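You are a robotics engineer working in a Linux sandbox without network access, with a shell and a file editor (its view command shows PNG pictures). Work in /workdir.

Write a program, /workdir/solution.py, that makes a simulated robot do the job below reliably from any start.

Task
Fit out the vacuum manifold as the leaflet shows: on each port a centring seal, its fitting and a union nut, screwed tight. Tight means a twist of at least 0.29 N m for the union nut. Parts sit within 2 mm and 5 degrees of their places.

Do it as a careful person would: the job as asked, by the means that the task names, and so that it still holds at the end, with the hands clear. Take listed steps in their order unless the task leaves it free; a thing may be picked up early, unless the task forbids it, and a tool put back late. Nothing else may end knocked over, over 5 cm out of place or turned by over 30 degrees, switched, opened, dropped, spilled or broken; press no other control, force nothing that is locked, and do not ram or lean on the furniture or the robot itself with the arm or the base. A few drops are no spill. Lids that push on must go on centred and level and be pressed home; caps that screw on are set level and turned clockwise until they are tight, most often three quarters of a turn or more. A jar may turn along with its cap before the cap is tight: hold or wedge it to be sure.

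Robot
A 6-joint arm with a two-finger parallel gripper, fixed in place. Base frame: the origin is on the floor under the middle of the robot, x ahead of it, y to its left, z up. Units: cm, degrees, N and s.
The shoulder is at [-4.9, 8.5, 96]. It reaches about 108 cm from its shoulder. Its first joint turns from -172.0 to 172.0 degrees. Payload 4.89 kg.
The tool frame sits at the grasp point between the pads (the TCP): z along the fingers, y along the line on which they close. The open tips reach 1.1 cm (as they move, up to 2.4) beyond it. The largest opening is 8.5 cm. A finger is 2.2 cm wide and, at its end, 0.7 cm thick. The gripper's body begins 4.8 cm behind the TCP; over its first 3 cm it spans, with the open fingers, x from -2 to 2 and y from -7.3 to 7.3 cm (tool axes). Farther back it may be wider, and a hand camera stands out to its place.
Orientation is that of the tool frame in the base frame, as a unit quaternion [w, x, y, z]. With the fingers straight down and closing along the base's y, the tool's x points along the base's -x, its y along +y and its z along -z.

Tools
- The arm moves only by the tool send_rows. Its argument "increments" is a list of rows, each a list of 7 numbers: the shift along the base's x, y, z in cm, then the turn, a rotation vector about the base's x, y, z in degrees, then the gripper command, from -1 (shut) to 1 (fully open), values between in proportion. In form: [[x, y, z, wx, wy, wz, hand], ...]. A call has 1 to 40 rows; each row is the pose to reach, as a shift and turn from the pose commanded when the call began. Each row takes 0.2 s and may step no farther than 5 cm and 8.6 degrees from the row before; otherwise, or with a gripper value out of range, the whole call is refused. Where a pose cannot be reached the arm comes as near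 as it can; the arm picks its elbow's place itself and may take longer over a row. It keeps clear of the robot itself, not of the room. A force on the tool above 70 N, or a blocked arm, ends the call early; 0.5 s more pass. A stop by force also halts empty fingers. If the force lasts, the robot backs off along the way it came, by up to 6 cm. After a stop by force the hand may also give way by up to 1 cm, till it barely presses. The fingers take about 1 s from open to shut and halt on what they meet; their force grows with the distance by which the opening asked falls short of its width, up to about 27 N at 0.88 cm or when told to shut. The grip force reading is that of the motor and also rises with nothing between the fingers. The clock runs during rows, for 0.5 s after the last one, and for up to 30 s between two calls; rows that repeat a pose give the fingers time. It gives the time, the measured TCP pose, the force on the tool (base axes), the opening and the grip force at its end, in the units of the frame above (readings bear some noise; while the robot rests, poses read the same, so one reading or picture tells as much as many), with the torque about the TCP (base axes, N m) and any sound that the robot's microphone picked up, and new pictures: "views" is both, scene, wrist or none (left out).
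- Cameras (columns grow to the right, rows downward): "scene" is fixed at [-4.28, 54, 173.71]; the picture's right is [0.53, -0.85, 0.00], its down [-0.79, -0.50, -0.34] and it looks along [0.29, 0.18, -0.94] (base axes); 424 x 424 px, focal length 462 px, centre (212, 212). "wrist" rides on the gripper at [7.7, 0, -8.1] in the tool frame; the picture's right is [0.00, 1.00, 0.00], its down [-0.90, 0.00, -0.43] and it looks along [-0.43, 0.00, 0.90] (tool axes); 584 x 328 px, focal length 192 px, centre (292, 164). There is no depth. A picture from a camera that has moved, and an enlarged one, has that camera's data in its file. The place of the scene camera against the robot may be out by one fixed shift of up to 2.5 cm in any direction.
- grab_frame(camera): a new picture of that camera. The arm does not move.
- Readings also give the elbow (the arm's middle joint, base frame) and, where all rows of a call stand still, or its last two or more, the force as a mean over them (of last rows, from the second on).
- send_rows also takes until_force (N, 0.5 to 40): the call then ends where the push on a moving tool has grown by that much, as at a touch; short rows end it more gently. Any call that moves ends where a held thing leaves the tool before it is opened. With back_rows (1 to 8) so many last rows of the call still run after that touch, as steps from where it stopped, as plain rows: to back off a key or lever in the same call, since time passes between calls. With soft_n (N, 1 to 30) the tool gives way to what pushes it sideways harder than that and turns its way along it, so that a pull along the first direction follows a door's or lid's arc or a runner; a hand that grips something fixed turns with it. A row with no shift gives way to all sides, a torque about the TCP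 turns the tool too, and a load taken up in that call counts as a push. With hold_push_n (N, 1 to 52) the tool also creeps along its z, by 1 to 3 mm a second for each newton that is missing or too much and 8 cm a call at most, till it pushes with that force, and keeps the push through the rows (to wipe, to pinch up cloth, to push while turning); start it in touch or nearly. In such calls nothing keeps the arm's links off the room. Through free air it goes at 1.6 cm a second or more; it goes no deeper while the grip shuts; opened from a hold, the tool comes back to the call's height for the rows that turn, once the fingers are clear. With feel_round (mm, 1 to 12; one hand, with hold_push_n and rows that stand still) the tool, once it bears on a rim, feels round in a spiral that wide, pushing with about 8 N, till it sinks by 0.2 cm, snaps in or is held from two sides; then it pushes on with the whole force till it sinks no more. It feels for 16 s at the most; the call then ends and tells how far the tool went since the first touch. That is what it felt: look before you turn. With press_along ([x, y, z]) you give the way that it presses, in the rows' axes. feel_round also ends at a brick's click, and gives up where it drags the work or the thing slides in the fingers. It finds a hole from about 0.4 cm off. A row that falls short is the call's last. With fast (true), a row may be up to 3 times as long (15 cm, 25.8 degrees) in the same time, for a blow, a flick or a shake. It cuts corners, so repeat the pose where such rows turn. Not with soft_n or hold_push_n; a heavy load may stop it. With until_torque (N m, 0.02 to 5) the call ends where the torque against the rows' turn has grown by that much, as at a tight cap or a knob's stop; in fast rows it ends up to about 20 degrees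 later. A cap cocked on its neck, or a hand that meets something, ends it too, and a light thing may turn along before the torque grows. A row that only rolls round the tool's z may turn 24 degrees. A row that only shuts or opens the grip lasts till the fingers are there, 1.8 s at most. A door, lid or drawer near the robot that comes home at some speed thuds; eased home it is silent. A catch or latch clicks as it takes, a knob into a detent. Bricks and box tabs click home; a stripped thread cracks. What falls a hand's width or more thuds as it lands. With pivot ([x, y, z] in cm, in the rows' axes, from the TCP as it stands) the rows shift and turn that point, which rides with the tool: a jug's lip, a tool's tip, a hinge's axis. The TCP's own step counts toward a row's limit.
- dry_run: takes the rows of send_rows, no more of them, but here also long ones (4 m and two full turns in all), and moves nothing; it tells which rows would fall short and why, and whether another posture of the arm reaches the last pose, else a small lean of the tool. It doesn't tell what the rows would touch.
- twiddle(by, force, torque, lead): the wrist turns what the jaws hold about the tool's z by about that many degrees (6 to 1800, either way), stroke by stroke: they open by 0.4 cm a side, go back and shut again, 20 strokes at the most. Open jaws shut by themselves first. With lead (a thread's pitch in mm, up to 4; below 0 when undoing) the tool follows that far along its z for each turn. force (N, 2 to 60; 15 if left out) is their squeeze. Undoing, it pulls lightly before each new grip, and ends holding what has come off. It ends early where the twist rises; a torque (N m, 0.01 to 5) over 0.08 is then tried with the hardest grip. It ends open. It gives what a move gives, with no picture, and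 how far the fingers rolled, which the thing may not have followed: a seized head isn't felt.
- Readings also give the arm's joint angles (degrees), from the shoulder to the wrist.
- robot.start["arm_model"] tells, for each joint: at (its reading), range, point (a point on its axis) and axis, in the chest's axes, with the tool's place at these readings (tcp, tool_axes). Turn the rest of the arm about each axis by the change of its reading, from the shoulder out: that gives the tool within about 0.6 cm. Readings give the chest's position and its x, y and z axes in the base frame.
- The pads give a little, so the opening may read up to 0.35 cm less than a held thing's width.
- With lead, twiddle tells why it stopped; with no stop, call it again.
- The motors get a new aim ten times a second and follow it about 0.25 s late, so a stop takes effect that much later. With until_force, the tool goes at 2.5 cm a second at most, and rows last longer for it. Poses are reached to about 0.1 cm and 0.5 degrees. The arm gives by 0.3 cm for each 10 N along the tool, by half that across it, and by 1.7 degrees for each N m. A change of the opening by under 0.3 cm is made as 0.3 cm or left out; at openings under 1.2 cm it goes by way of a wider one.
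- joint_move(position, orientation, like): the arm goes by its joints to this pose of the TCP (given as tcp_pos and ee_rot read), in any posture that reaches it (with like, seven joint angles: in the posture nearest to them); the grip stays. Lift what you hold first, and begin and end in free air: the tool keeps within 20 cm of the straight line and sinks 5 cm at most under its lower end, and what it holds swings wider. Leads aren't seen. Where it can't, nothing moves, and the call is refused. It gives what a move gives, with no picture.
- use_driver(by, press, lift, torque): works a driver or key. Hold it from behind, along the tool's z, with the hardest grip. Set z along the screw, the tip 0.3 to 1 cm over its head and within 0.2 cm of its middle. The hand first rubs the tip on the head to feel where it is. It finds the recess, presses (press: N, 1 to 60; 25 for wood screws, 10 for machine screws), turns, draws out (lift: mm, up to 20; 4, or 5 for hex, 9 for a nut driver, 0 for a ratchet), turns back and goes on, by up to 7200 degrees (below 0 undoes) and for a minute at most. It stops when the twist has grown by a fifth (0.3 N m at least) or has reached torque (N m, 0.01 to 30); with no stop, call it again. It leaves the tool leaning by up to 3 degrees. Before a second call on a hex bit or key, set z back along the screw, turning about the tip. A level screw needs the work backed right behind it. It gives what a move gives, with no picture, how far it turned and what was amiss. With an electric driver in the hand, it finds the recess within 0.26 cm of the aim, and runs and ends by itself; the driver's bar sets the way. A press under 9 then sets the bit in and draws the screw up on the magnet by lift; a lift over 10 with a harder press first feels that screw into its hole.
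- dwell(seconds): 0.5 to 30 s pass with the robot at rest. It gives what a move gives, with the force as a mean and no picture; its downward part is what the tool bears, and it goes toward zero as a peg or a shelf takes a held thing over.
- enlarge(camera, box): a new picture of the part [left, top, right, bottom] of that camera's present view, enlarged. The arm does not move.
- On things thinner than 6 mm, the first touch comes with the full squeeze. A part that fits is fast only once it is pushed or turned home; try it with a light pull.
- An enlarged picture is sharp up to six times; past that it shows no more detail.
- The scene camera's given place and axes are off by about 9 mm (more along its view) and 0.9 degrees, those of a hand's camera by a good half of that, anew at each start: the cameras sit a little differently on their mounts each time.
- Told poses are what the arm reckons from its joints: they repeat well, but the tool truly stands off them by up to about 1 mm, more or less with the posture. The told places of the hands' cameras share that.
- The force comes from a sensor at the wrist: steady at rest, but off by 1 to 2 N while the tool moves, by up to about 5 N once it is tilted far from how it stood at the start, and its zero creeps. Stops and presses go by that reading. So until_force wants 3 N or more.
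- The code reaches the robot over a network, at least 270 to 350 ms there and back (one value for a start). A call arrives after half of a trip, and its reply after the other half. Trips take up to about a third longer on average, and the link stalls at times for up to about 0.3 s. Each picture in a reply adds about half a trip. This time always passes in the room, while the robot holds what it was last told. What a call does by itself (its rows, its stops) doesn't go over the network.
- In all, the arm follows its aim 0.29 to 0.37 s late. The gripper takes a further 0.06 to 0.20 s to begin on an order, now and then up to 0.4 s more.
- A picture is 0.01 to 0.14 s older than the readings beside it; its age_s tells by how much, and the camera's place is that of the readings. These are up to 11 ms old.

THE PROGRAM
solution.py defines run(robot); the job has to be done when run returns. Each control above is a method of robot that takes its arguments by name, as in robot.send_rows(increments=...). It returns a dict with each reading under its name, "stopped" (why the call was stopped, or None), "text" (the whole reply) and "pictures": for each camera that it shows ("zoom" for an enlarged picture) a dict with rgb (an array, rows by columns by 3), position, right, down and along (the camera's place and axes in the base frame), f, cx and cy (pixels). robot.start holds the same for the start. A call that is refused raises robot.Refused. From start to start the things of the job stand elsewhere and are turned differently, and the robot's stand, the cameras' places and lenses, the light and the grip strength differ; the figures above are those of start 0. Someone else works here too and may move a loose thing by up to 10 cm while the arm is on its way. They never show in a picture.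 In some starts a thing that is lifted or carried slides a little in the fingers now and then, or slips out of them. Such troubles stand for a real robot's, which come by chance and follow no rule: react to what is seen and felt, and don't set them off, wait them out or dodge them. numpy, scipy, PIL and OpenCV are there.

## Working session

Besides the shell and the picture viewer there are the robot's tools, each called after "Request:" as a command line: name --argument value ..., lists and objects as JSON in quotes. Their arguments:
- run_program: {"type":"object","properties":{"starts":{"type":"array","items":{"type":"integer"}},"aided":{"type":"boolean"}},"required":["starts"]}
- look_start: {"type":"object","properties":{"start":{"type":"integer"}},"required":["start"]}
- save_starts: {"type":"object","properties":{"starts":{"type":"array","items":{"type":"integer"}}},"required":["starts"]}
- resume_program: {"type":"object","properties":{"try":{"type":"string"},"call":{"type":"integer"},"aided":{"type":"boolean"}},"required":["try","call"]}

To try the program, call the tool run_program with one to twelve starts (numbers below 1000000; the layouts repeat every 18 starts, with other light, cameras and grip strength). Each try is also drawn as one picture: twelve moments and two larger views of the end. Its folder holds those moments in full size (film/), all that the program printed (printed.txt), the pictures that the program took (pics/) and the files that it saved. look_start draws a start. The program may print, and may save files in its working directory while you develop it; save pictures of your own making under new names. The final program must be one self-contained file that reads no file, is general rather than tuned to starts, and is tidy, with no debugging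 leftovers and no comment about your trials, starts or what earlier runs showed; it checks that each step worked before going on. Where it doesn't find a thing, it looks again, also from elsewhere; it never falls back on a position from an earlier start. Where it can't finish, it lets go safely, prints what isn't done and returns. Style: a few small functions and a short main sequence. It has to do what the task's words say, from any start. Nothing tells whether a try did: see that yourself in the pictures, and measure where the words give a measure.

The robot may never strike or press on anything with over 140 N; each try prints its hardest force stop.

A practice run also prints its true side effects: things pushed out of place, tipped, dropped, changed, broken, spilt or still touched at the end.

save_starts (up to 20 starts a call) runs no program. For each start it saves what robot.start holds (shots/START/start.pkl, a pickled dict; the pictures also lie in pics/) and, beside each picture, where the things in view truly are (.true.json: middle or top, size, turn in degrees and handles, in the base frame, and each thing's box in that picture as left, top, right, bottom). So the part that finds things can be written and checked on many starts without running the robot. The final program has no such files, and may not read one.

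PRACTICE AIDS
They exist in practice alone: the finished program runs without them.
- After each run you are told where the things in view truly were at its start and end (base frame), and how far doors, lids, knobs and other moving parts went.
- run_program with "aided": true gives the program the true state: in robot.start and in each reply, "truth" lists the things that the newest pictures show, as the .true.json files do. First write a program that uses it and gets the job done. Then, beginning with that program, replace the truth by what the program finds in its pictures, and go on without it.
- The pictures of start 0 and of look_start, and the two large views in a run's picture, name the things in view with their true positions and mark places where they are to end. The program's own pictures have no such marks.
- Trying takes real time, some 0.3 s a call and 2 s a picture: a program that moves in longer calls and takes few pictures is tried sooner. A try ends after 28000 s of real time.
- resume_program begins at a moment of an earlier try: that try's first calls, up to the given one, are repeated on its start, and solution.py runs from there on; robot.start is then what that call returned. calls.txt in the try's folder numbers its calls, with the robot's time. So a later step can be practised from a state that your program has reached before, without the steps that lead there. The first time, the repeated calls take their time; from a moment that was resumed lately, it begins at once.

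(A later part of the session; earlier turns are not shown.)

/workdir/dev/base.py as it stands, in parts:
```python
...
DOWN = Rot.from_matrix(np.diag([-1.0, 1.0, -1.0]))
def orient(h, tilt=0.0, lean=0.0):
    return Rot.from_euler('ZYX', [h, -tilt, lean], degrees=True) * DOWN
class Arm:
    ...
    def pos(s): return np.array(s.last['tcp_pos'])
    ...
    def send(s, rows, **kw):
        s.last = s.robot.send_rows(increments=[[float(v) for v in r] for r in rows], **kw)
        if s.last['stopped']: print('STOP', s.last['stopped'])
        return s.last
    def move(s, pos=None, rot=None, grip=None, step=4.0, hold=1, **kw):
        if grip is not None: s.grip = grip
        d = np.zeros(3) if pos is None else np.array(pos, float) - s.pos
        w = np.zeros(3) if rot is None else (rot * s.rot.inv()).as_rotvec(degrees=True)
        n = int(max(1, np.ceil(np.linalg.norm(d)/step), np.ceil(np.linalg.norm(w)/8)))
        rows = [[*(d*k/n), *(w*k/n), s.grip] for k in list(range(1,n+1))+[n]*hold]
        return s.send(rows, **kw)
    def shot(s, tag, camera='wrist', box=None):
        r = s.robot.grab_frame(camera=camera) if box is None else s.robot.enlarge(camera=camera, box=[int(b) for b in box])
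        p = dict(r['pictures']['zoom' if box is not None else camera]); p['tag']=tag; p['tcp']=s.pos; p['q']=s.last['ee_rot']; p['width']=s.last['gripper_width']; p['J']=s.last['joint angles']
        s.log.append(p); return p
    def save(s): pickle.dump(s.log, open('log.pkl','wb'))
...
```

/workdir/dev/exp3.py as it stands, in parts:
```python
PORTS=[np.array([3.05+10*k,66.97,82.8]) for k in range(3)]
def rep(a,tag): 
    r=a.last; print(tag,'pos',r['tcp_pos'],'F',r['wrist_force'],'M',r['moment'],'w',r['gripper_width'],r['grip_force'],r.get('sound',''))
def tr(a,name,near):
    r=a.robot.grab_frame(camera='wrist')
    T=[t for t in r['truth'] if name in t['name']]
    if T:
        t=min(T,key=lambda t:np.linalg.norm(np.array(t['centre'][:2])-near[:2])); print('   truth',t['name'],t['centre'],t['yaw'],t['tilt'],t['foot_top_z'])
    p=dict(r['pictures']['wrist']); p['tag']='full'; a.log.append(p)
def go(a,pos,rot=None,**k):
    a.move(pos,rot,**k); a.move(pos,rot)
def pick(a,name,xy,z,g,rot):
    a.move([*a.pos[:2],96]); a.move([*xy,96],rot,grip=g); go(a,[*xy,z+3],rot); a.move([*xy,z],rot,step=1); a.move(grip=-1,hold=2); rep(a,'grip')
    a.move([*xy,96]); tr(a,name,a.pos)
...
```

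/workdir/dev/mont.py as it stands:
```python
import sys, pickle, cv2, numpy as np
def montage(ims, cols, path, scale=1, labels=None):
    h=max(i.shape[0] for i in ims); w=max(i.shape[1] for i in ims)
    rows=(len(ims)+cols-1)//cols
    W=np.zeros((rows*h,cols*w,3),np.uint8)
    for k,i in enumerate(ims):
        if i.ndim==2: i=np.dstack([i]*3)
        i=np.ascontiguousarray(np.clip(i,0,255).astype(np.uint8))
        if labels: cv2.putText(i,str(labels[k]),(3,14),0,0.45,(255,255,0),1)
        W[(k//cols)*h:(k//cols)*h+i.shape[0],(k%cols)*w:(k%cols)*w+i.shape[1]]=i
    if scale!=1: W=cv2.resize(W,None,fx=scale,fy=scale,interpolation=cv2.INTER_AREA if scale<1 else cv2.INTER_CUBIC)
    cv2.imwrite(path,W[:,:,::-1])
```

View /workdir/pics/a.png

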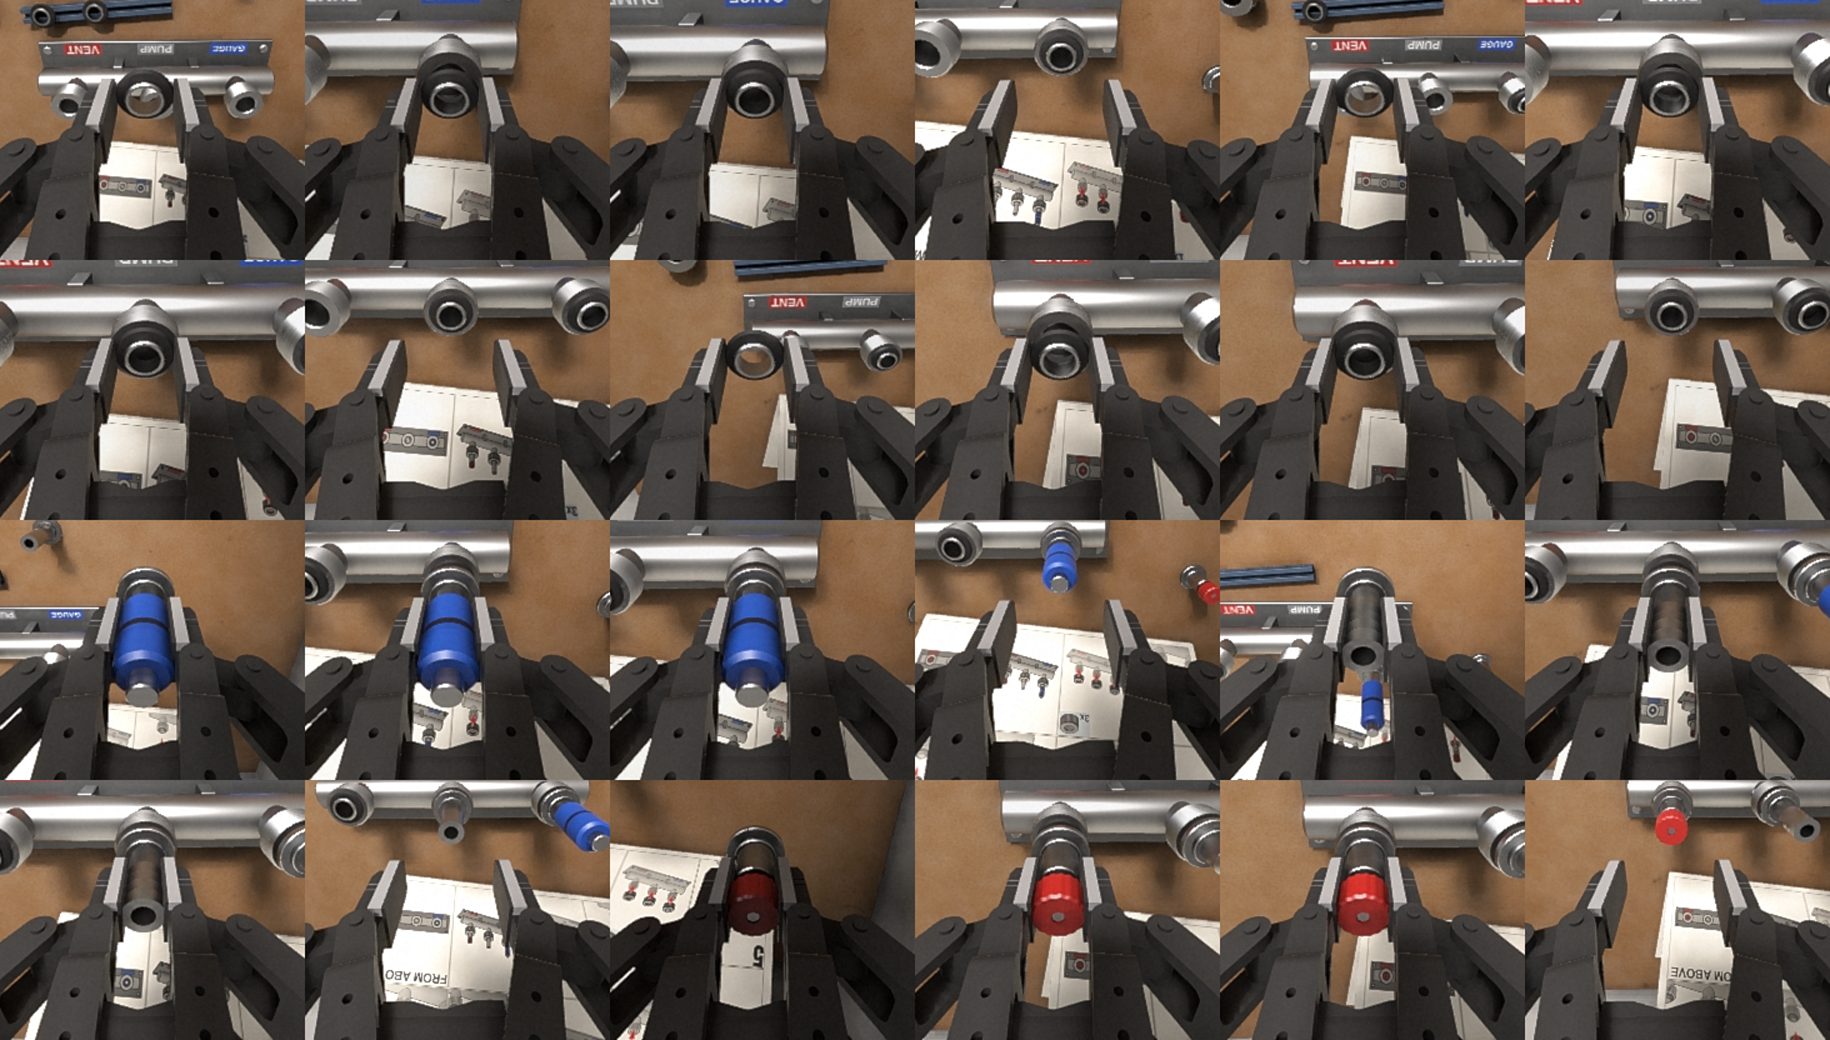

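```bash
cd /workdir; python3 - <<'E'
s=open('dev/exp3.py').read()
s=s[:s.index('def run')]
s+='''
def turn(a,centre,deg,drop=0,**k):
    n=int(np.ceil(abs(deg)/8))
    rows=[[0,0,-drop*i/n,0,0,deg*i/n,a.grip] for i in range(1,n+1)]
    return a.send(rows,pivot=[float(v) for v in (centre[0]-a.pos[0],centre[1]-a.pos[1],0)],**k)
def run(robot):
    a = Arm(robot); R=orient(90); a.grip=0.1
    P=PORTS[2]
    pick(a,'nut',(23.3,47.2),76.9,0.7,orient(150)); R=orient(150)
    a.move([*P[:2],96]); go(a,[*P[:2],92.2],R); tr(a,'nut',P)
    a.move([*P[:2],87.5],step=0.25,until_force=4); rep(a,'down')
    a.move([*P[:2],84],step=0.1,until_force=4); rep(a,'down'); tr(a,'nut',P)
    for s in range(8):
        for j in range(3):
            r=turn(a,P,-40,hold_push_n=6,until_torque=0.45); rep(a,'turn'); tr(a,'nut',P)
            if r['stopped']: break
        print(r['text'])
        if r['stopped']: break
        a.move(grip=0.55,hold=1); a.move([*P[:2],a.pos[2]],R); a.move(grip=-1,hold=1); rep(a,'regrip')
    a.move(grip=0.7,hold=1);a.move([*P[:2],96]); tr(a,'nut',P)
    a.save()
'''
open('dev/exp4.py','w').write(s)
E
cat dev/base.py dev/exp4.py > solution.py
```

```text
(no output)
```

Request:
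resume_program --try "006_start12" --call 102 --aided true

```text
start 12: the program ran to its end; ended at 342 s after 85 calls; force stops 0; side effects: none; picture: runs/007_start12/film.png
truly, at the start (base frame, cm): centring seal middle [14.0, 57.6, 75.7], turned 4.0 degrees; blue gauge head middle [-9.3, 50.1, 77.7], turned -109.0 degrees; centring seal middle [20.5, 58.1, 75.7], turned 4.0 degrees; hose nozzle middle [3.5, 50.9, 76.7], turned -50.0 degrees; centring seal middle [27.0, 58.6, 75.7], turned 4.0 degrees; red vent valve middle [-15.4, 74.7, 76.8], turned -161.0 degrees; union nut middle [36.0, 46.7, 75.2], turned 53.0 degrees; union nut middle [23.3, 47.2, 75.2], turned -171.0 degrees; union nut middle [36.4, 56.4, 75.2], turned 1.0 degrees; seal rest middle [20.5, 58.1, 74.6], turned 4.0 degrees
truly, at the end (base frame, cm): blue gauge head middle [3.0, 67.0, 86.9], turned -109.0 degrees; hose nozzle middle [13.0, 67.0, 85.9], turned -50.0 degrees; red vent valve middle [23.1, 67.0, 86.0], turned 169.0 degrees; union nut middle [23.0, 67.0, 82.8], turned 8.0 degrees; union nut middle [36.4, 56.4, 75.2], turned 1.0 degrees; seal rest middle [20.5, 58.1, 74.6], turned 4.0 degrees; leaflet middle [4.3, 93.1, 87.3], turned -9.0 degrees
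 36.5 
   truth union nut [23.0, 67.0, 83.0] -169.0 0 [81.7, 84.2]
t: 304.5
tcp_pos: [23.11, 66.99, 83.91]
ee_rot: [0.0, -0.263, 0.965, -0.002]
wrist_force: [-1.3, -2.5, 5.5]
moment: [-0.34, -0.28, 0.08]
gripper_width: 5.19
grip_force: 36.5
joint angles: [64.5, 36.8, 0.0, 87.2, 123.8, 90.1, 34.0]
elbow: [16.29, 23.31, 130.02]
joints allow a turn about the tool's z of: [140.0, -210.0]
chest position: [-0.03, -0.02, 96.01]
chest axes: [[1.0, 0.0, 0.0001], [0.0, 1.0, 0.0002], [-0.0001, -0.0002, 1.0]]
regrip pos [22.99, 66.95, 83.9] F [-0.1, -0.4, 8.3] M [-0.58, 0.27, 0.05] w 5.17 36.1 
turn pos [23.01, 66.97, 83.9] F [-0.1, -0.7, 6.9] M [-0.15, 0.09, 0.05] w 5.17 35.9 
   truth union nut [23.0, 67.0, 83.0] 152.0 0 [81.7, 84.2]
turn pos [23.05, 66.99, 83.9] F [-0.5, -3.6, 6.1] M [0.13, 0.25, 0.07] w 5.17 35.9 
   truth union nut [23.0, 67.0, 82.9] 111.0 0 [81.7, 84.2]
turn pos [23.13, 66.98, 83.92] F [1.9, -4.8, 6.8] M [0.15, -0.01, 0.09] w 5.17 36.0 
   truth union nut [23.0, 67.0, 82.9] 71.0 0 [81.6, 84.1]
t: 321.7
tcp_pos: [23.13, 66.98, 83.92]
ee_rot: [-0.001, -0.262, 0.965, -0.002]
wrist_force: [1.9, -4.8, 6.8]
moment: [0.15, -0.01, 0.09]
gripper_width: 5.17
grip_force: 36.0
joint angles: [64.5, 36.8, 0.0, 87.2, 123.6, 90.1, 34.2]
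elbow: [16.31, 23.3, 129.99]
joints allow a turn about the tool's z of: [140.0, -210.0]
chest position: [-0.02, -0.03, 96.01]
chest axes: [[1.0, 0.0, 0.0], [0.0, 1.0, 0.0002], [0.0, -0.0002, 1.0]]
regrip pos [22.94, 67.0, 83.91] F [0.6, -2.8, 6.0] M [-0.29, 0.25, 0.01] w 5.08 36.4 
turn pos [23.01, 67.04, 83.92] F [-1.3, -5.4, 6.3] M [0.18, -0.39, 0.05] w 5.08 36.2 
   truth union nut [23.0, 67.0, 82.9] 31.0 0 [81.6, 84.1]
STOP stopped in row 5: the torque grew by the amount asked; the commanded pose is now the measured one
turn pos [23.06, 67.07, 83.92] F [0.5, 0.3, 0.6] M [-0.02, 0.19, -0.51] w 5.08 36.3 
   truth union nut [23.0, 67.0, 82.8] 8.0 0 [81.6, 84.1]
t: 336.3
tcp_pos: [23.06, 67.07, 83.92]
ee_rot: [-0.002, -0.684, 0.73, -0.001]
wrist_force: [0.5, 0.3, 0.6]
moment: [-0.02, 0.19, -0.51]
gripper_width: 5.08
grip_force: 36.3
joint angles: [64.6, 36.8, 0.0, 87.1, 123.7, 90.0, -21.8]
elbow: [16.3, 23.3, 130.01]
joints allow a turn about the tool's z of: [190.0, -150.0]
chest position: [-0.02, -0.01, 96.01]
chest axes: [[1.0, 0.0, 0.0], [0.0, 1.0, 0.0], [0.0, 0.0, 1.0]]
stopped in row 5: the torque grew by the amount asked; the commanded pose is now the measured one
   truth union nut [23.0, 67.0, 82.8] 8.0 0 [81.6, 84.1]
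```

```bash
cd /workdir; grep -E "^(grip pos|down|turn|regrip|   truth|STOP|sound)" runs/007_start12/printed.txt | cut -c1-150| head -50; python3 -c "
import sys; sys.path.insert(0,'dev')
from mont import *
L=pickle.load(open('runs/007_start12/log.pkl','rb'))
montage([p['rgb'][100:328,150:434] for p in L[:4]+L[-2:]],3,'pics/a.png',scale=1.5)
"
```

```text
grip pos [23.28, 47.2, 76.89] F [-0.2, 0.5, 0.4] M [-0.05, -0.03, 0.01] w 5.17 36.1 
   truth union nut [23.3, 47.3, 94.3] -171.0 0 [93.1, 95.6]
   truth union nut [23.0, 67.0, 90.6] -171.0 0 [89.4, 91.9]
down pos [23.03, 66.96, 87.48] F [0.0, 0.7, -1.4] M [-0.1, 0.0, 0.01] w 5.17 36.8 
STOP stopped in row 25: the force on the tool changed by as much as was asked; the commanded pose now lies on the row's line, as far along as the tool
down pos [23.03, 66.94, 85.22] F [-0.3, -2.8, 1.5] M [0.02, 0.12, 0.0] w 5.17 36.4 
   truth union nut [23.0, 67.0, 83.6] -171.0 0 [82.3, 84.8]
turn pos [23.04, 66.95, 85.18] F [-1.1, -1.1, 4.4] M [-0.07, -0.07, 0.06] w 5.17 36.2 
   truth union nut [23.0, 67.0, 83.6] 149.0 0 [82.3, 84.8]
turn pos [23.05, 66.97, 85.16] F [-0.6, -1.5, 4.8] M [-0.04, 0.03, 0.07] w 5.17 36.9 
   truth union nut [23.0, 67.0, 83.5] 109.0 0 [82.3, 84.8]
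turn pos [23.07, 66.96, 85.13] F [0.5, -1.0, 3.6] M [-0.01, 0.14, 0.06] w 5.17 36.4 
   truth union nut [23.0, 67.0, 83.5] 69.0 0 [82.2, 84.7]
regrip pos [22.98, 66.97, 84.92] F [-0.4, -4.2, 1.6] M [0.08, 0.05, 0.0] w 5.12 36.7 
turn pos [23.02, 67.01, 84.89] F [-0.5, -5.2, 6.6] M [-0.02, 0.1, 0.05] w 5.12 35.7 
   truth union nut [23.0, 67.0, 83.5] 29.0 0 [82.2, 84.7]
turn pos [23.07, 67.01, 84.88] F [-1.1, -4.8, 4.8] M [-0.01, 0.01, 0.05] w 5.12 36.1 
   truth union nut [23.0, 67.0, 83.4] -11.0 0 [82.2, 84.7]
turn pos [23.13, 66.99, 84.82] F [-1.2, -5.5, 4.8] M [0.03, 0.02, 0.05] w 5.12 35.7 
   truth union nut [23.0, 67.0, 83.4] -50.0 0 [82.1, 84.6]
regrip pos [22.98, 66.98, 84.64] F [-0.7, -3.8, 0.8] M [0.08, -0.02, -0.01] w 5.19 35.8 
turn pos [23.03, 67.01, 84.61] F [-0.8, -5.1, 7.2] M [-0.01, 0.04, 0.04] w 5.19 35.7 
   truth union nut [23.0, 67.0, 83.4] -90.0 0 [82.1, 84.6]
turn pos [23.06, 67.01, 84.58] F [-0.8, -4.3, 4.4] M [-0.07, 0.03, 0.04] w 5.19 36.3 
   truth union nut [23.0, 67.0, 83.3] -130.0 0 [82.1, 84.6]
turn pos [23.1, 66.97, 84.55] F [-1.1, -4.5, 4.8] M [-0.01, 0.03, 0.05] w 5.19 36.2 
   truth union nut [23.0, 67.0, 83.3] -170.0 0 [82.0, 84.5]
regrip pos [22.97, 66.99, 84.32] F [0.2, -2.0, 0.3] M [-0.16, 0.07, 0.0] w 5.17 35.7 
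turn pos [23.02, 67.02, 84.29] F [-0.6, -6.0, 6.4] M [-0.07, 0.08, 0.04] w 5.17 36.5 
   truth union nut [23.0, 67.0, 83.3] 150.0 0 [82.0, 84.5]
turn pos [23.09, 67.03, 84.25] F [-0.6, -6.6, 6.6] M [0.04, 0.33, 0.05] w 5.17 36.5 
   truth union nut [23.0, 67.0, 83.2] 110.0 0 [82.0, 84.5]
turn pos [23.14, 66.98, 84.22] F [-1.7, -6.6, 6.2] M [0.06, -0.06, 0.05] w 5.17 35.8 
   truth union nut [23.0, 67.0, 83.2] 70.0 0 [81.9, 84.4]
regrip pos [22.96, 66.98, 83.96] F [-1.1, -6.5, 2.2] M [0.1, 0.04, -0.02] w 5.12 36.1 
turn pos [23.0, 67.01, 83.92] F [-0.6, -5.0, 4.4] M [0.03, -0.02, 0.04] w 5.12 36.0 
   truth union nut [23.0, 67.0, 83.2] 30.0 0 [81.9, 84.4]
turn pos [23.06, 67.04, 83.92] F [0.1, -8.3, 5.2] M [-0.23, 0.05, 0.07] w 5.12 35.7 
   truth union nut [23.0, 67.0, 83.1] -10.0 0 [81.9, 84.4]
turn pos [23.13, 66.99, 83.92] F [0.0, -4.4, 2.9] M [-0.15, -0.13, 0.05] w 5.12 36.0 
   truth union nut [23.0, 67.0, 83.1] -50.0 0 [81.8, 84.3]
regrip pos [22.97, 66.97, 83.91] F [-3.3, -2.8, 7.9] M [-0.04, 0.04, -0.01] w 5.19 36.3 
turn pos [23.02, 67.01, 83.9] F [-0.4, -2.1, 3.4] M [0.33, -0.47, 0.05] w 5.19 37.4 
   truth union nut [23.0, 67.0, 83.1] -89.0 0 [81.8, 84.3]
turn pos [23.06, 67.02, 83.91] F [0.0, -2.4, 7.2] M [0.06, 0.45, 0.05] w 5.19 36.5 
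   truth union nut [23.0, 67.0, 83.0] -129.0 0 [81.8, 84.3]
turn pos [23.11, 66.99, 83.91] F [-1.3, -2.5, 5.5] M [-0.34, -0.28, 0.08] w 5.19 36.5 
   truth union nut [23.0, 67.0, 83.0] -169.0 0 [81.7, 84.2]
regrip pos [22.99, 66.95, 83.9] F [-0.1, -0.4, 8.3] M [-0.58, 0.27, 0.05] w 5.17 36.1 
turn pos [23.01, 66.97, 83.9] F [-0.1, -0.7, 6.9] M [-0.15, 0.09, 0.05] w 5.17 35.9 
```

View /workdir/pics/a.png

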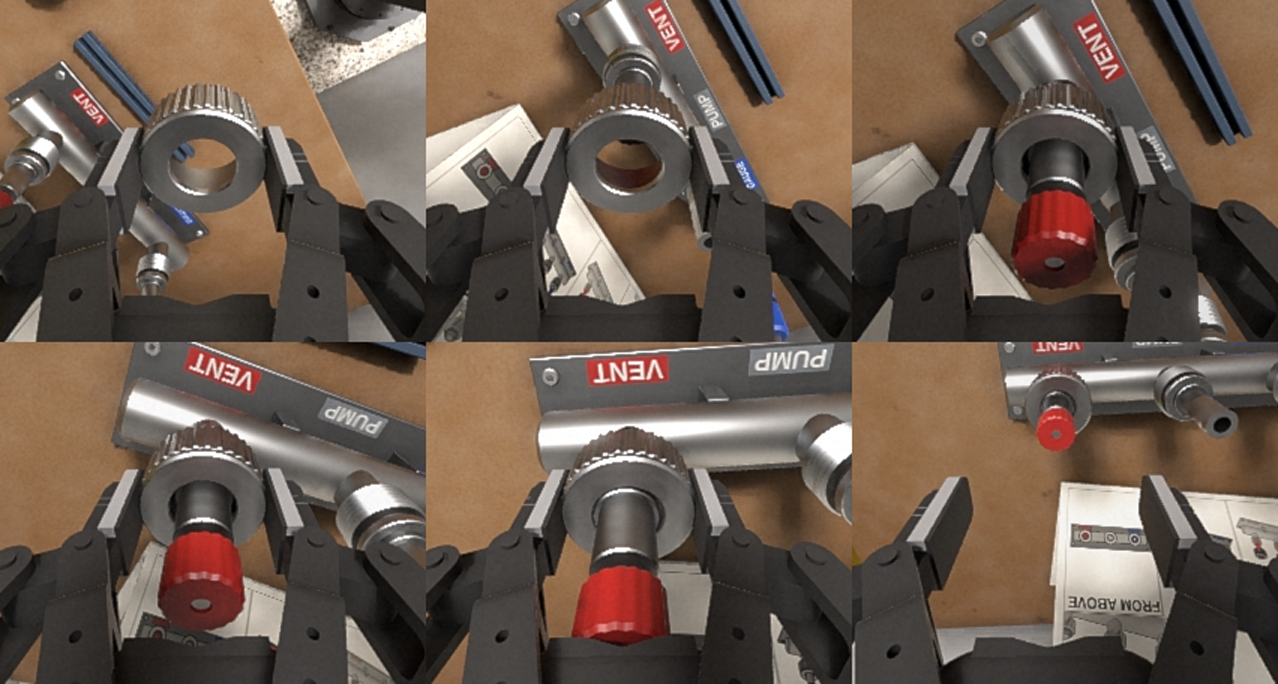

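```bash
cd /workdir; python3 - <<'E'
s=open('dev/exp4.py').read()
s=s[:s.index('def run')]
s+='''
T=np.array([-0.7,0,0.5])
def at(top,h,t=25): 
    R=orient(h,t); return np.array(top)-R.apply(T),R
def arc(a,P,z,h0,h1,drop,step=8,**k):
    n=int(np.ceil(abs(h1-h0)/step)); rows=[]
    p0,R0=at([*P[:2],z],h0)
    for i in range(1,n+1):
        p,R=at([*P[:2],z-drop*i/n],h0+(h1-h0)*i/n); rows.append([*(p-p0),0,0,(h1-h0)*i/n,a.grip])
    return a.send(rows,**k)
def run(robot):
    a = Arm(robot); a.grip=0.6
    P=PORTS[0]
    a.move([*a.pos[:2],98]); a.move(*at([36.43,56.35,96],30)); go(a,*at([36.43,56.35,80],30)); a.move(*at([36.43,56.35,76.5],30),step=0.5,until_force=5); a.move(grip=-1,hold=1); rep(a,'grip')
    a.move(*at([36.43,56.35,98],30)); tr(a,'nut',a.pos); a.shot('held',box=[212,120,372,260])
    a.move(*at([*P[:2],98],130)); go(a,*at([*P[:2],93.8],130)); tr(a,'nut',P)
    a.move(*at([*P[:2],87],130),step=0.25,until_force=4); rep(a,'down'); tr(a,'nut',P)
    a.move(*at([*P[:2],84],130),step=0.1,until_force=4); rep(a,'down'); tr(a,'nut',P)
    z=84.85
    for s in range(7):
        r=arc(a,P,z,130,10,0.1,until_torque=0.2); rep(a,'turn'); tr(a,'nut',P); z-=0.1
        if r['stopped']: break
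        a.move(grip=0.55,hold=0); arc(a,P,z,10,130,0); go(a,*at([*P[:2],z],130)); a.move(grip=-1,hold=0); rep(a,'regrip')
    h=130
    for s in range(40):
        r=arc(a,P,z,h,h-3,0.0025); h-=3; r=a.last=robot.dwell(seconds=0.5); print('step',h,r['moment'],r['wrist_force'],r.get('sound'))
        if r['moment'][2]>0.6: break
    tr(a,'nut',P)
    a.move(grip=0.7,hold=1);a.move([*a.pos[:2],96]); tr(a,'nut',P)
    a.save()
'''
open('dev/exp5.py','w').write(s)
E
cat dev/base.py dev/exp5.py > solution.py
```

```text
(no output)
```

Request:
resume_program --try "006_start12" --call 102 --aided true

```text
start 12: the program ran to its end; ended at 418 s after 132 calls; force stops 0; side effects: none; picture: runs/008_start12/film.png
truly, at the start (base frame, cm): centring seal middle [14.0, 57.6, 75.7], turned 4.0 degrees; blue gauge head middle [-9.3, 50.1, 77.7], turned -109.0 degrees; centring seal middle [20.5, 58.1, 75.7], turned 4.0 degrees; hose nozzle middle [3.5, 50.9, 76.7], turned -50.0 degrees; centring seal middle [27.0, 58.6, 75.7], turned 4.0 degrees; red vent valve middle [-15.4, 74.7, 76.8], turned -161.0 degrees; union nut middle [36.0, 46.7, 75.2], turned 53.0 degrees; union nut middle [23.3, 47.2, 75.2], turned -171.0 degrees; union nut middle [36.4, 56.4, 75.2], turned 1.0 degrees; seal rest middle [20.5, 58.1, 74.6], turned 4.0 degrees
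truly, at the end (base frame, cm): blue gauge head middle [3.0, 67.0, 86.9], turned -112.0 degrees; hose nozzle middle [13.0, 67.0, 85.9], turned -50.0 degrees; red vent valve middle [23.0, 66.9, 86.0], turned -158.0 degrees; union nut middle [36.0, 46.7, 75.2], turned 53.0 degrees; union nut middle [23.3, 47.2, 75.2], turned -171.0 degrees; union nut middle [3.0, 67.0, 82.8], turned -82.0 degrees; leaflet middle [4.3, 93.1, 87.3], turned -9.0 degrees; seal rest middle [20.5, 58.1, 74.6], turned 4.0 degrees
union nut [3.0, 67.0, 83.2] -20.0 0 [81.9, 84.4]
regrip pos [3.6, 66.28, 84.57] F [-0.7, -2.8, 0.3] M [-0.1, 0.0, 0.05] w 5.17 35.7 
turn pos [2.22, 66.8, 84.49] F [0.9, -3.6, 0.6] M [0.05, 0.19, 0.1] w 5.17 36.3 
   truth union nut [3.0, 67.0, 83.1] -140.0 0 [81.8, 84.3]
regrip pos [3.56, 66.35, 84.51] F [-0.5, 1.0, -0.2] M [-0.14, -0.14, 0.0] w 5.19 35.7 
turn pos [2.29, 66.8, 84.38] F [4.7, -1.8, 0.5] M [0.27, 0.22, 0.11] w 5.19 36.2 
   truth union nut [3.0, 67.0, 83.0] 100.0 0 [81.7, 84.2]
regrip pos [3.58, 66.3, 84.47] F [0.4, 1.1, 0.5] M [-0.23, 0.26, 0.04] w 5.17 35.5 
turn pos [2.25, 66.79, 84.33] F [1.3, -0.4, 1.6] M [0.17, 0.14, 0.14] w 5.12 35.4 
   truth union nut [3.0, 67.0, 82.9] -22.0 0 [81.6, 84.1]
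regrip pos [3.6, 66.34, 84.3] F [-3.4, -1.7, 0.6] M [-0.14, 0.02, 0.07] w 5.17 36.2 
step 127 [-0.04, -0.09, 0.05] [-3.1, 1.1, 0.7] None
step 124 [-0.16, 0.22, 0.03] [-3.2, 2.4, 0.7] None
step 121 [-0.07, 0.08, 0.07] [-2.3, 0.9, 0.3] None
step 118 [-0.18, 0.11, 0.08] [-0.5, 0.1, -0.1] None
step 115 [-0.15, -0.05, 0.07] [-0.2, -0.2, 0.4] None
step 112 [-0.29, 0.16, 0.09] [-3.1, -0.2, 0.1] None
step 109 [0.05, -0.05, 0.01] [-3.0, 0.0, -0.2] None
step 106 [-0.06, -0.07, -0.01] [-0.5, -0.7, -0.5] None
step 103 [-0.31, 0.37, 0.09] [0.4, -0.3, 0.9] None
step 100 [-0.16, 0.27, 0.06] [-0.3, -1.2, 0.4] None
step 97 [0.03, -0.07, 0.09] [-3.1, 0.1, 0.6] None
step 94 [-0.25, 0.46, 0.08] [0.0, -0.8, 1.1] None
step 91 [-0.15, 0.33, 0.06] [-1.8, -0.1, 0.7] None
step 88 [-0.07, 0.11, 0.06] [-1.9, -0.7, 0.3] None
step 85 [-0.12, 0.36, 0.06] [-2.8, -0.5, 1.0] None
step 82 [0.04, 0.5, 0.11] [-2.3, -1.1, 0.5] None
step 79 [-0.13, 0.42, 0.08] [-3.7, 0.4, 1.2] None
step 76 [0.0, -0.17, 0.05] [-3.9, -0.3, 0.4] None
step 73 [-0.11, -0.05, 0.03] [-0.8, -0.2, 0.3] None
step 70 [-0.18, -0.39, -0.16] [-3.3, 1.9, 0.7] None
step 67 [-0.21, -0.53, 0.17] [-1.9, -1.3, 0.1] None
step 64 [-0.38, -0.48, 0.18] [-0.1, 1.0, 0.7] None
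step 61 [0.18, 0.31, 0.48] [1.0, -2.2, 0.1] None
step 58 [0.3, 0.41, 0.51] [1.5, 2.7, 2.3] None
step 55 [-0.13, 0.04, 0.49] [0.8, 1.3, 3.7] None
step 52 [0.1, 0.18, 0.51] [0.0, -0.7, 0.5] None
step 49 [-0.09, -0.02, 0.25] [0.5, 1.2, 0.7] None
step 46 [0.0, 0.07, 0.13] [-0.9, 0.6, 0.7] None
step 43 [-0.34, -0.08, -0.23] [-0.1, -1.3, 1.5] None
step 40 [-0.56, -0.15, 0.19] [-0.4, -4.1, 1.7] None
step 37 [0.3, 0.24, 0.81] [1.6, -1.3, 0.2] None
   truth union nut [3.0, 67.0, 82.8] -82.0 0 [81.6, 84.1]
   truth union nut [3.0, 67.0, 82.8] -82.0 0 [81.6, 84.1]
```

```bash
cd /workdir; cut -c1-130 runs/008_start12/printed.txt | head -80; python3 -c "
import sys; sys.path.insert(0,'dev')
from mont import *
L=pickle.load(open('runs/008_start12/log.pkl','rb'))
montage([p['rgb'] for p in L[:6]+L[-3:]],3,'pics/a.png')
"
```

```text
grip pos [35.7, 55.93, 76.73] F [0.2, -1.0, 1.4] M [0.13, 0.06, 0.1] w 5.17 36.0 
   truth union nut [36.4, 56.4, 96.7] 1.0 1 [95.4, 98.0]
   truth union nut [3.0, 67.0, 92.5] 101.0 0 [91.2, 93.8]
down pos [3.62, 66.41, 87.17] F [-0.1, 0.9, -0.4] M [-0.16, -0.07, 0.05] w 5.17 36.0 
   truth union nut [3.1, 67.1, 85.7] 101.0 0 [84.5, 87.0]
STOP stopped in row 23: the force on the tool changed by as much as was asked; the commanded pose now lies on the row's line, as f
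down pos [3.61, 66.29, 85.09] F [-1.2, 1.1, 0.6] M [-0.14, 0.01, 0.02] w 5.17 36.0 
   truth union nut [3.0, 67.0, 83.6] 101.0 0 [82.3, 84.8]
turn pos [2.23, 66.79, 85.01] F [0.3, 0.1, 0.9] M [0.08, 0.12, 0.09] w 5.17 35.8 
   truth union nut [3.0, 67.0, 83.5] -19.0 0 [82.2, 84.7]
regrip pos [3.56, 66.33, 84.92] F [-0.5, 1.1, 1.0] M [-0.13, -0.04, 0.05] w 5.12 36.2 
turn pos [2.23, 66.81, 84.84] F [4.0, 1.1, 0.5] M [0.09, 0.16, 0.11] w 5.12 36.4 
   truth union nut [3.0, 67.0, 83.4] -139.0 0 [82.1, 84.6]
regrip pos [3.58, 66.33, 84.78] F [-0.2, 0.6, 0.2] M [-0.12, 0.12, 0.0] w 5.19 36.4 
turn pos [2.25, 66.82, 84.68] F [3.6, -4.5, 1.4] M [0.14, 0.22, 0.1] w 5.19 36.3 
   truth union nut [3.0, 67.0, 83.3] 101.0 0 [82.0, 84.5]
regrip pos [3.54, 66.34, 84.68] F [-0.7, 0.2, -0.1] M [-0.06, -0.15, -0.02] w 5.17 36.5 
turn pos [2.29, 66.81, 84.62] F [4.3, -0.8, 1.9] M [0.1, 0.21, 0.12] w 5.17 36.1 
   truth union nut [3.0, 67.0, 83.2] -20.0 0 [81.9, 84.4]
regrip pos [3.6, 66.28, 84.57] F [-0.7, -2.8, 0.3] M [-0.1, 0.0, 0.05] w 5.17 35.7 
turn pos [2.22, 66.8, 84.49] F [0.9, -3.6, 0.6] M [0.05, 0.19, 0.1] w 5.17 36.3 
   truth union nut [3.0, 67.0, 83.1] -140.0 0 [81.8, 84.3]
regrip pos [3.56, 66.35, 84.51] F [-0.5, 1.0, -0.2] M [-0.14, -0.14, 0.0] w 5.19 35.7 
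turn pos [2.29, 66.8, 84.38] F [4.7, -1.8, 0.5] M [0.27, 0.22, 0.11] w 5.19 36.2 
   truth union nut [3.0, 67.0, 83.0] 100.0 0 [81.7, 84.2]
regrip pos [3.58, 66.3, 84.47] F [0.4, 1.1, 0.5] M [-0.23, 0.26, 0.04] w 5.17 35.5 
turn pos [2.25, 66.79, 84.33] F [1.3, -0.4, 1.6] M [0.17, 0.14, 0.14] w 5.12 35.4 
   truth union nut [3.0, 67.0, 82.9] -22.0 0 [81.6, 84.1]
regrip pos [3.6, 66.34, 84.3] F [-3.4, -1.7, 0.6] M [-0.14, 0.02, 0.07] w 5.17 36.2 
step 127 [-0.04, -0.09, 0.05] [-3.1, 1.1, 0.7] None
step 124 [-0.16, 0.22, 0.03] [-3.2, 2.4, 0.7] None
step 121 [-0.07, 0.08, 0.07] [-2.3, 0.9, 0.3] None
step 118 [-0.18, 0.11, 0.08] [-0.5, 0.1, -0.1] None
step 115 [-0.15, -0.05, 0.07] [-0.2, -0.2, 0.4] None
step 112 [-0.29, 0.16, 0.09] [-3.1, -0.2, 0.1] None
step 109 [0.05, -0.05, 0.01] [-3.0, 0.0, -0.2] None
step 106 [-0.06, -0.07, -0.01] [-0.5, -0.7, -0.5] None
step 103 [-0.31, 0.37, 0.09] [0.4, -0.3, 0.9] None
step 100 [-0.16, 0.27, 0.06] [-0.3, -1.2, 0.4] None
step 97 [0.03, -0.07, 0.09] [-3.1, 0.1, 0.6] None
step 94 [-0.25, 0.46, 0.08] [0.0, -0.8, 1.1] None
step 91 [-0.15, 0.33, 0.06] [-1.8, -0.1, 0.7] None
step 88 [-0.07, 0.11, 0.06] [-1.9, -0.7, 0.3] None
step 85 [-0.12, 0.36, 0.06] [-2.8, -0.5, 1.0] None
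step 82 [0.04, 0.5, 0.11] [-2.3, -1.1, 0.5] None
step 79 [-0.13, 0.42, 0.08] [-3.7, 0.4, 1.2] None
step 76 [0.0, -0.17, 0.05] [-3.9, -0.3, 0.4] None
step 73 [-0.11, -0.05, 0.03] [-0.8, -0.2, 0.3] None
step 70 [-0.18, -0.39, -0.16] [-3.3, 1.9, 0.7] None
step 67 [-0.21, -0.53, 0.17] [-1.9, -1.3, 0.1] None
step 64 [-0.38, -0.48, 0.18] [-0.1, 1.0, 0.7] None
step 61 [0.18, 0.31, 0.48] [1.0, -2.2, 0.1] None
step 58 [0.3, 0.41, 0.51] [1.5, 2.7, 2.3] None
step 55 [-0.13, 0.04, 0.49] [0.8, 1.3, 3.7] None
step 52 [0.1, 0.18, 0.51] [0.0, -0.7, 0.5] None
step 49 [-0.09, -0.02, 0.25] [0.5, 1.2, 0.7] None
step 46 [0.0, 0.07, 0.13] [-0.9, 0.6, 0.7] None
step 43 [-0.34, -0.08, -0.23] [-0.1, -1.3, 1.5] None
step 40 [-0.56, -0.15, 0.19] [-0.4, -4.1, 1.7] None
step 37 [0.3, 0.24, 0.81] [1.6, -1.3, 0.2] None
   truth union nut [3.0, 67.0, 82.8] -82.0 0 [81.6, 84.1]
   truth union nut [3.0, 67.0, 82.8] -82.0 0 [81.6, 84.1]
```

View /workdir/pics/a.png

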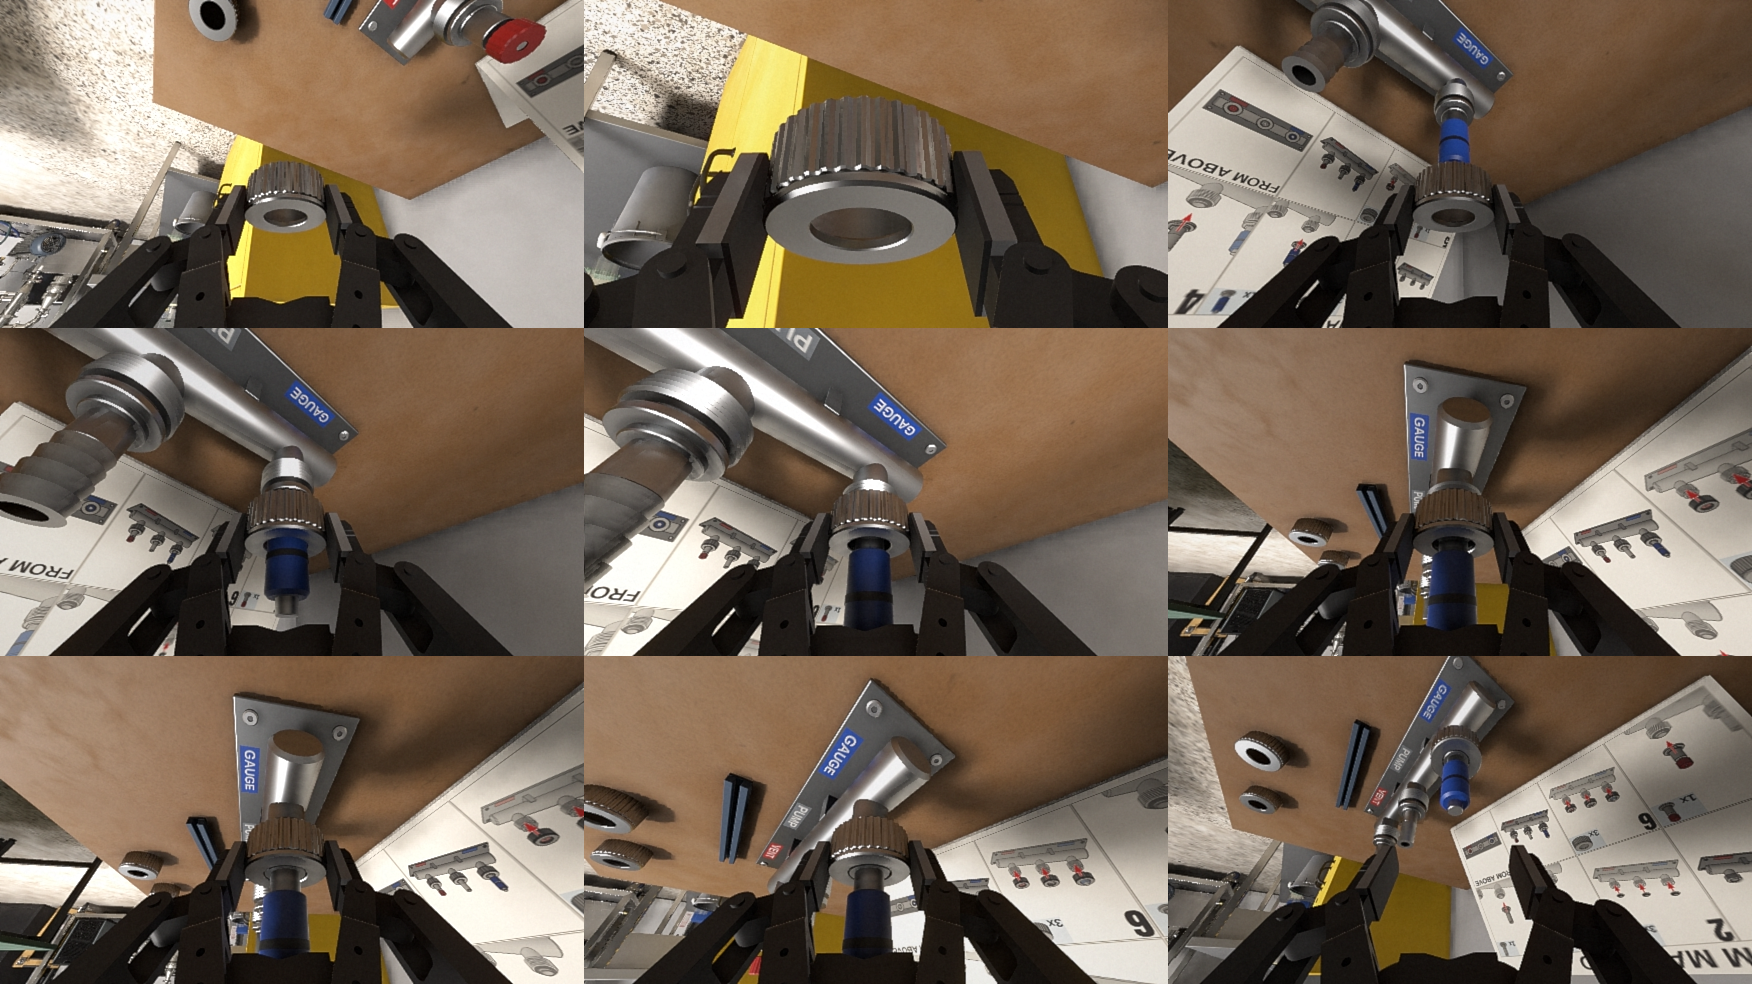

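```bash
cd /workdir; python3 -c "
import pickle, numpy as np
for s in range(18):
    d=pickle.load(open(f'shots/{s}/start.pkl','rb')); c=d['pictures']['scene']; m=d['arm_model']
    aim=c['position']+c['along']*(74-c['position'][2])/c['along'][2]
    print(s,m['point'][0],m['range'][-1],m['range'][0],aim.round(0))
"
cat > dev/exp6.py <<'E'
def run(robot):
    a = Arm(robot); c=robot.start['pictures']['scene']
    aim=c['position']+c['along']*(74-c['position'][2])/c['along'][2]
    az=np.degrees(np.arctan2(aim[1],aim[0]))
    a.move([*a.pos[:2],108])
    for daz,rad in ((0,68),(-18,68),(18,68)):
        t=np.radians(az+daz)
        a.move([rad*np.cos(t),rad*np.sin(t),108],orient(az+daz)); a.shot('full')
    if abs(c['position'][0]-11.34)<0.1:
        for row in [[0]*6]*4+[[0,0,-0.1,0,0,0]]*4+[[0,0,-2,0,0,0]]*4+[[0,0,0,0,0,3]]*4+[[0]*6]*2:
            r=a.send([[*row,1]]); print(row,r['tcp_pos'],(a.rot*DOWN.inv()).as_euler('ZYX',degrees=True).round(2))
        for g in (0.5,0,0.5,-1):
            r=a.send([[0]*6+[g]]); print(g,r['tcp_pos'],(a.rot*DOWN.inv()).as_euler('ZYX',degrees=True).round(2),r['gripper_width'],r['t'])
        for k in range(3):
            r=a.last=robot.dwell(seconds=0.5); print(r['tcp_pos'],(a.rot*DOWN.inv()).as_euler('ZYX',degrees=True).round(2),r['moment'],r['wrist_force'])
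        print(r.keys())
    a.save()
E
cat dev/base.py dev/exp6.py > solution.py
```

```text
0 [6.0, 0.0, 0.0] [-175.0, 175.0] [-170.0, 170.0] [27. 73. 74.]
1 [6.0, 0.0, 0.0] [-175.0, 175.0] [-170.0, 170.0] [15. 57. 74.]
2 [6.0, 0.0, 0.0] [-175.0, 175.0] [-170.0, 170.0] [35. 64. 74.]
3 [6.0, 0.0, 0.0] [-175.0, 175.0] [-170.0, 170.0] [13. 58. 74.]
4 [6.0, 0.0, 0.0] [-175.0, 175.0] [-170.0, 170.0] [-6. 71. 74.]
5 [6.0, 0.0, 0.0] [-175.0, 175.0] [-170.0, 170.0] [10. 67. 74.]
6 [6.0, 0.0, 0.0] [-175.0, 175.0] [-170.0, 170.0] [22. 66. 74.]
7 [6.0, 0.0, 0.0] [-175.0, 175.0] [-170.0, 170.0] [49. 52. 74.]
8 [6.0, 0.0, 0.0] [-175.0, 175.0] [-170.0, 170.0] [16. 58. 74.]
9 [6.0, 0.0, 0.0] [-175.0, 175.0] [-170.0, 170.0] [18. 72. 74.]
10 [6.0, 0.0, 0.0] [-175.0, 175.0] [-170.0, 170.0] [34. 48. 74.]
11 [6.0, 0.0, 0.0] [-175.0, 175.0] [-170.0, 170.0] [11. 72. 74.]
12 [6.0, 0.0, 0.0] [-175.0, 175.0] [-170.0, 170.0] [14. 55. 74.]
13 [6.0, 0.0, 0.0] [-175.0, 175.0] [-170.0, 170.0] [-4. 67. 74.]
14 [6.0, 0.0, 0.0] [-175.0, 175.0] [-170.0, 170.0] [16. 57. 74.]
15 [6.0, 0.0, 0.0] [-175.0, 175.0] [-170.0, 170.0] [15. 65. 74.]
16 [6.0, 0.0, 0.0] [-175.0, 175.0] [-170.0, 170.0] [46. 42. 74.]
17 [6.0, 0.0, 0.0] [-175.0, 175.0] [-170.0, 170.0] [49. 40. 74.]
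```

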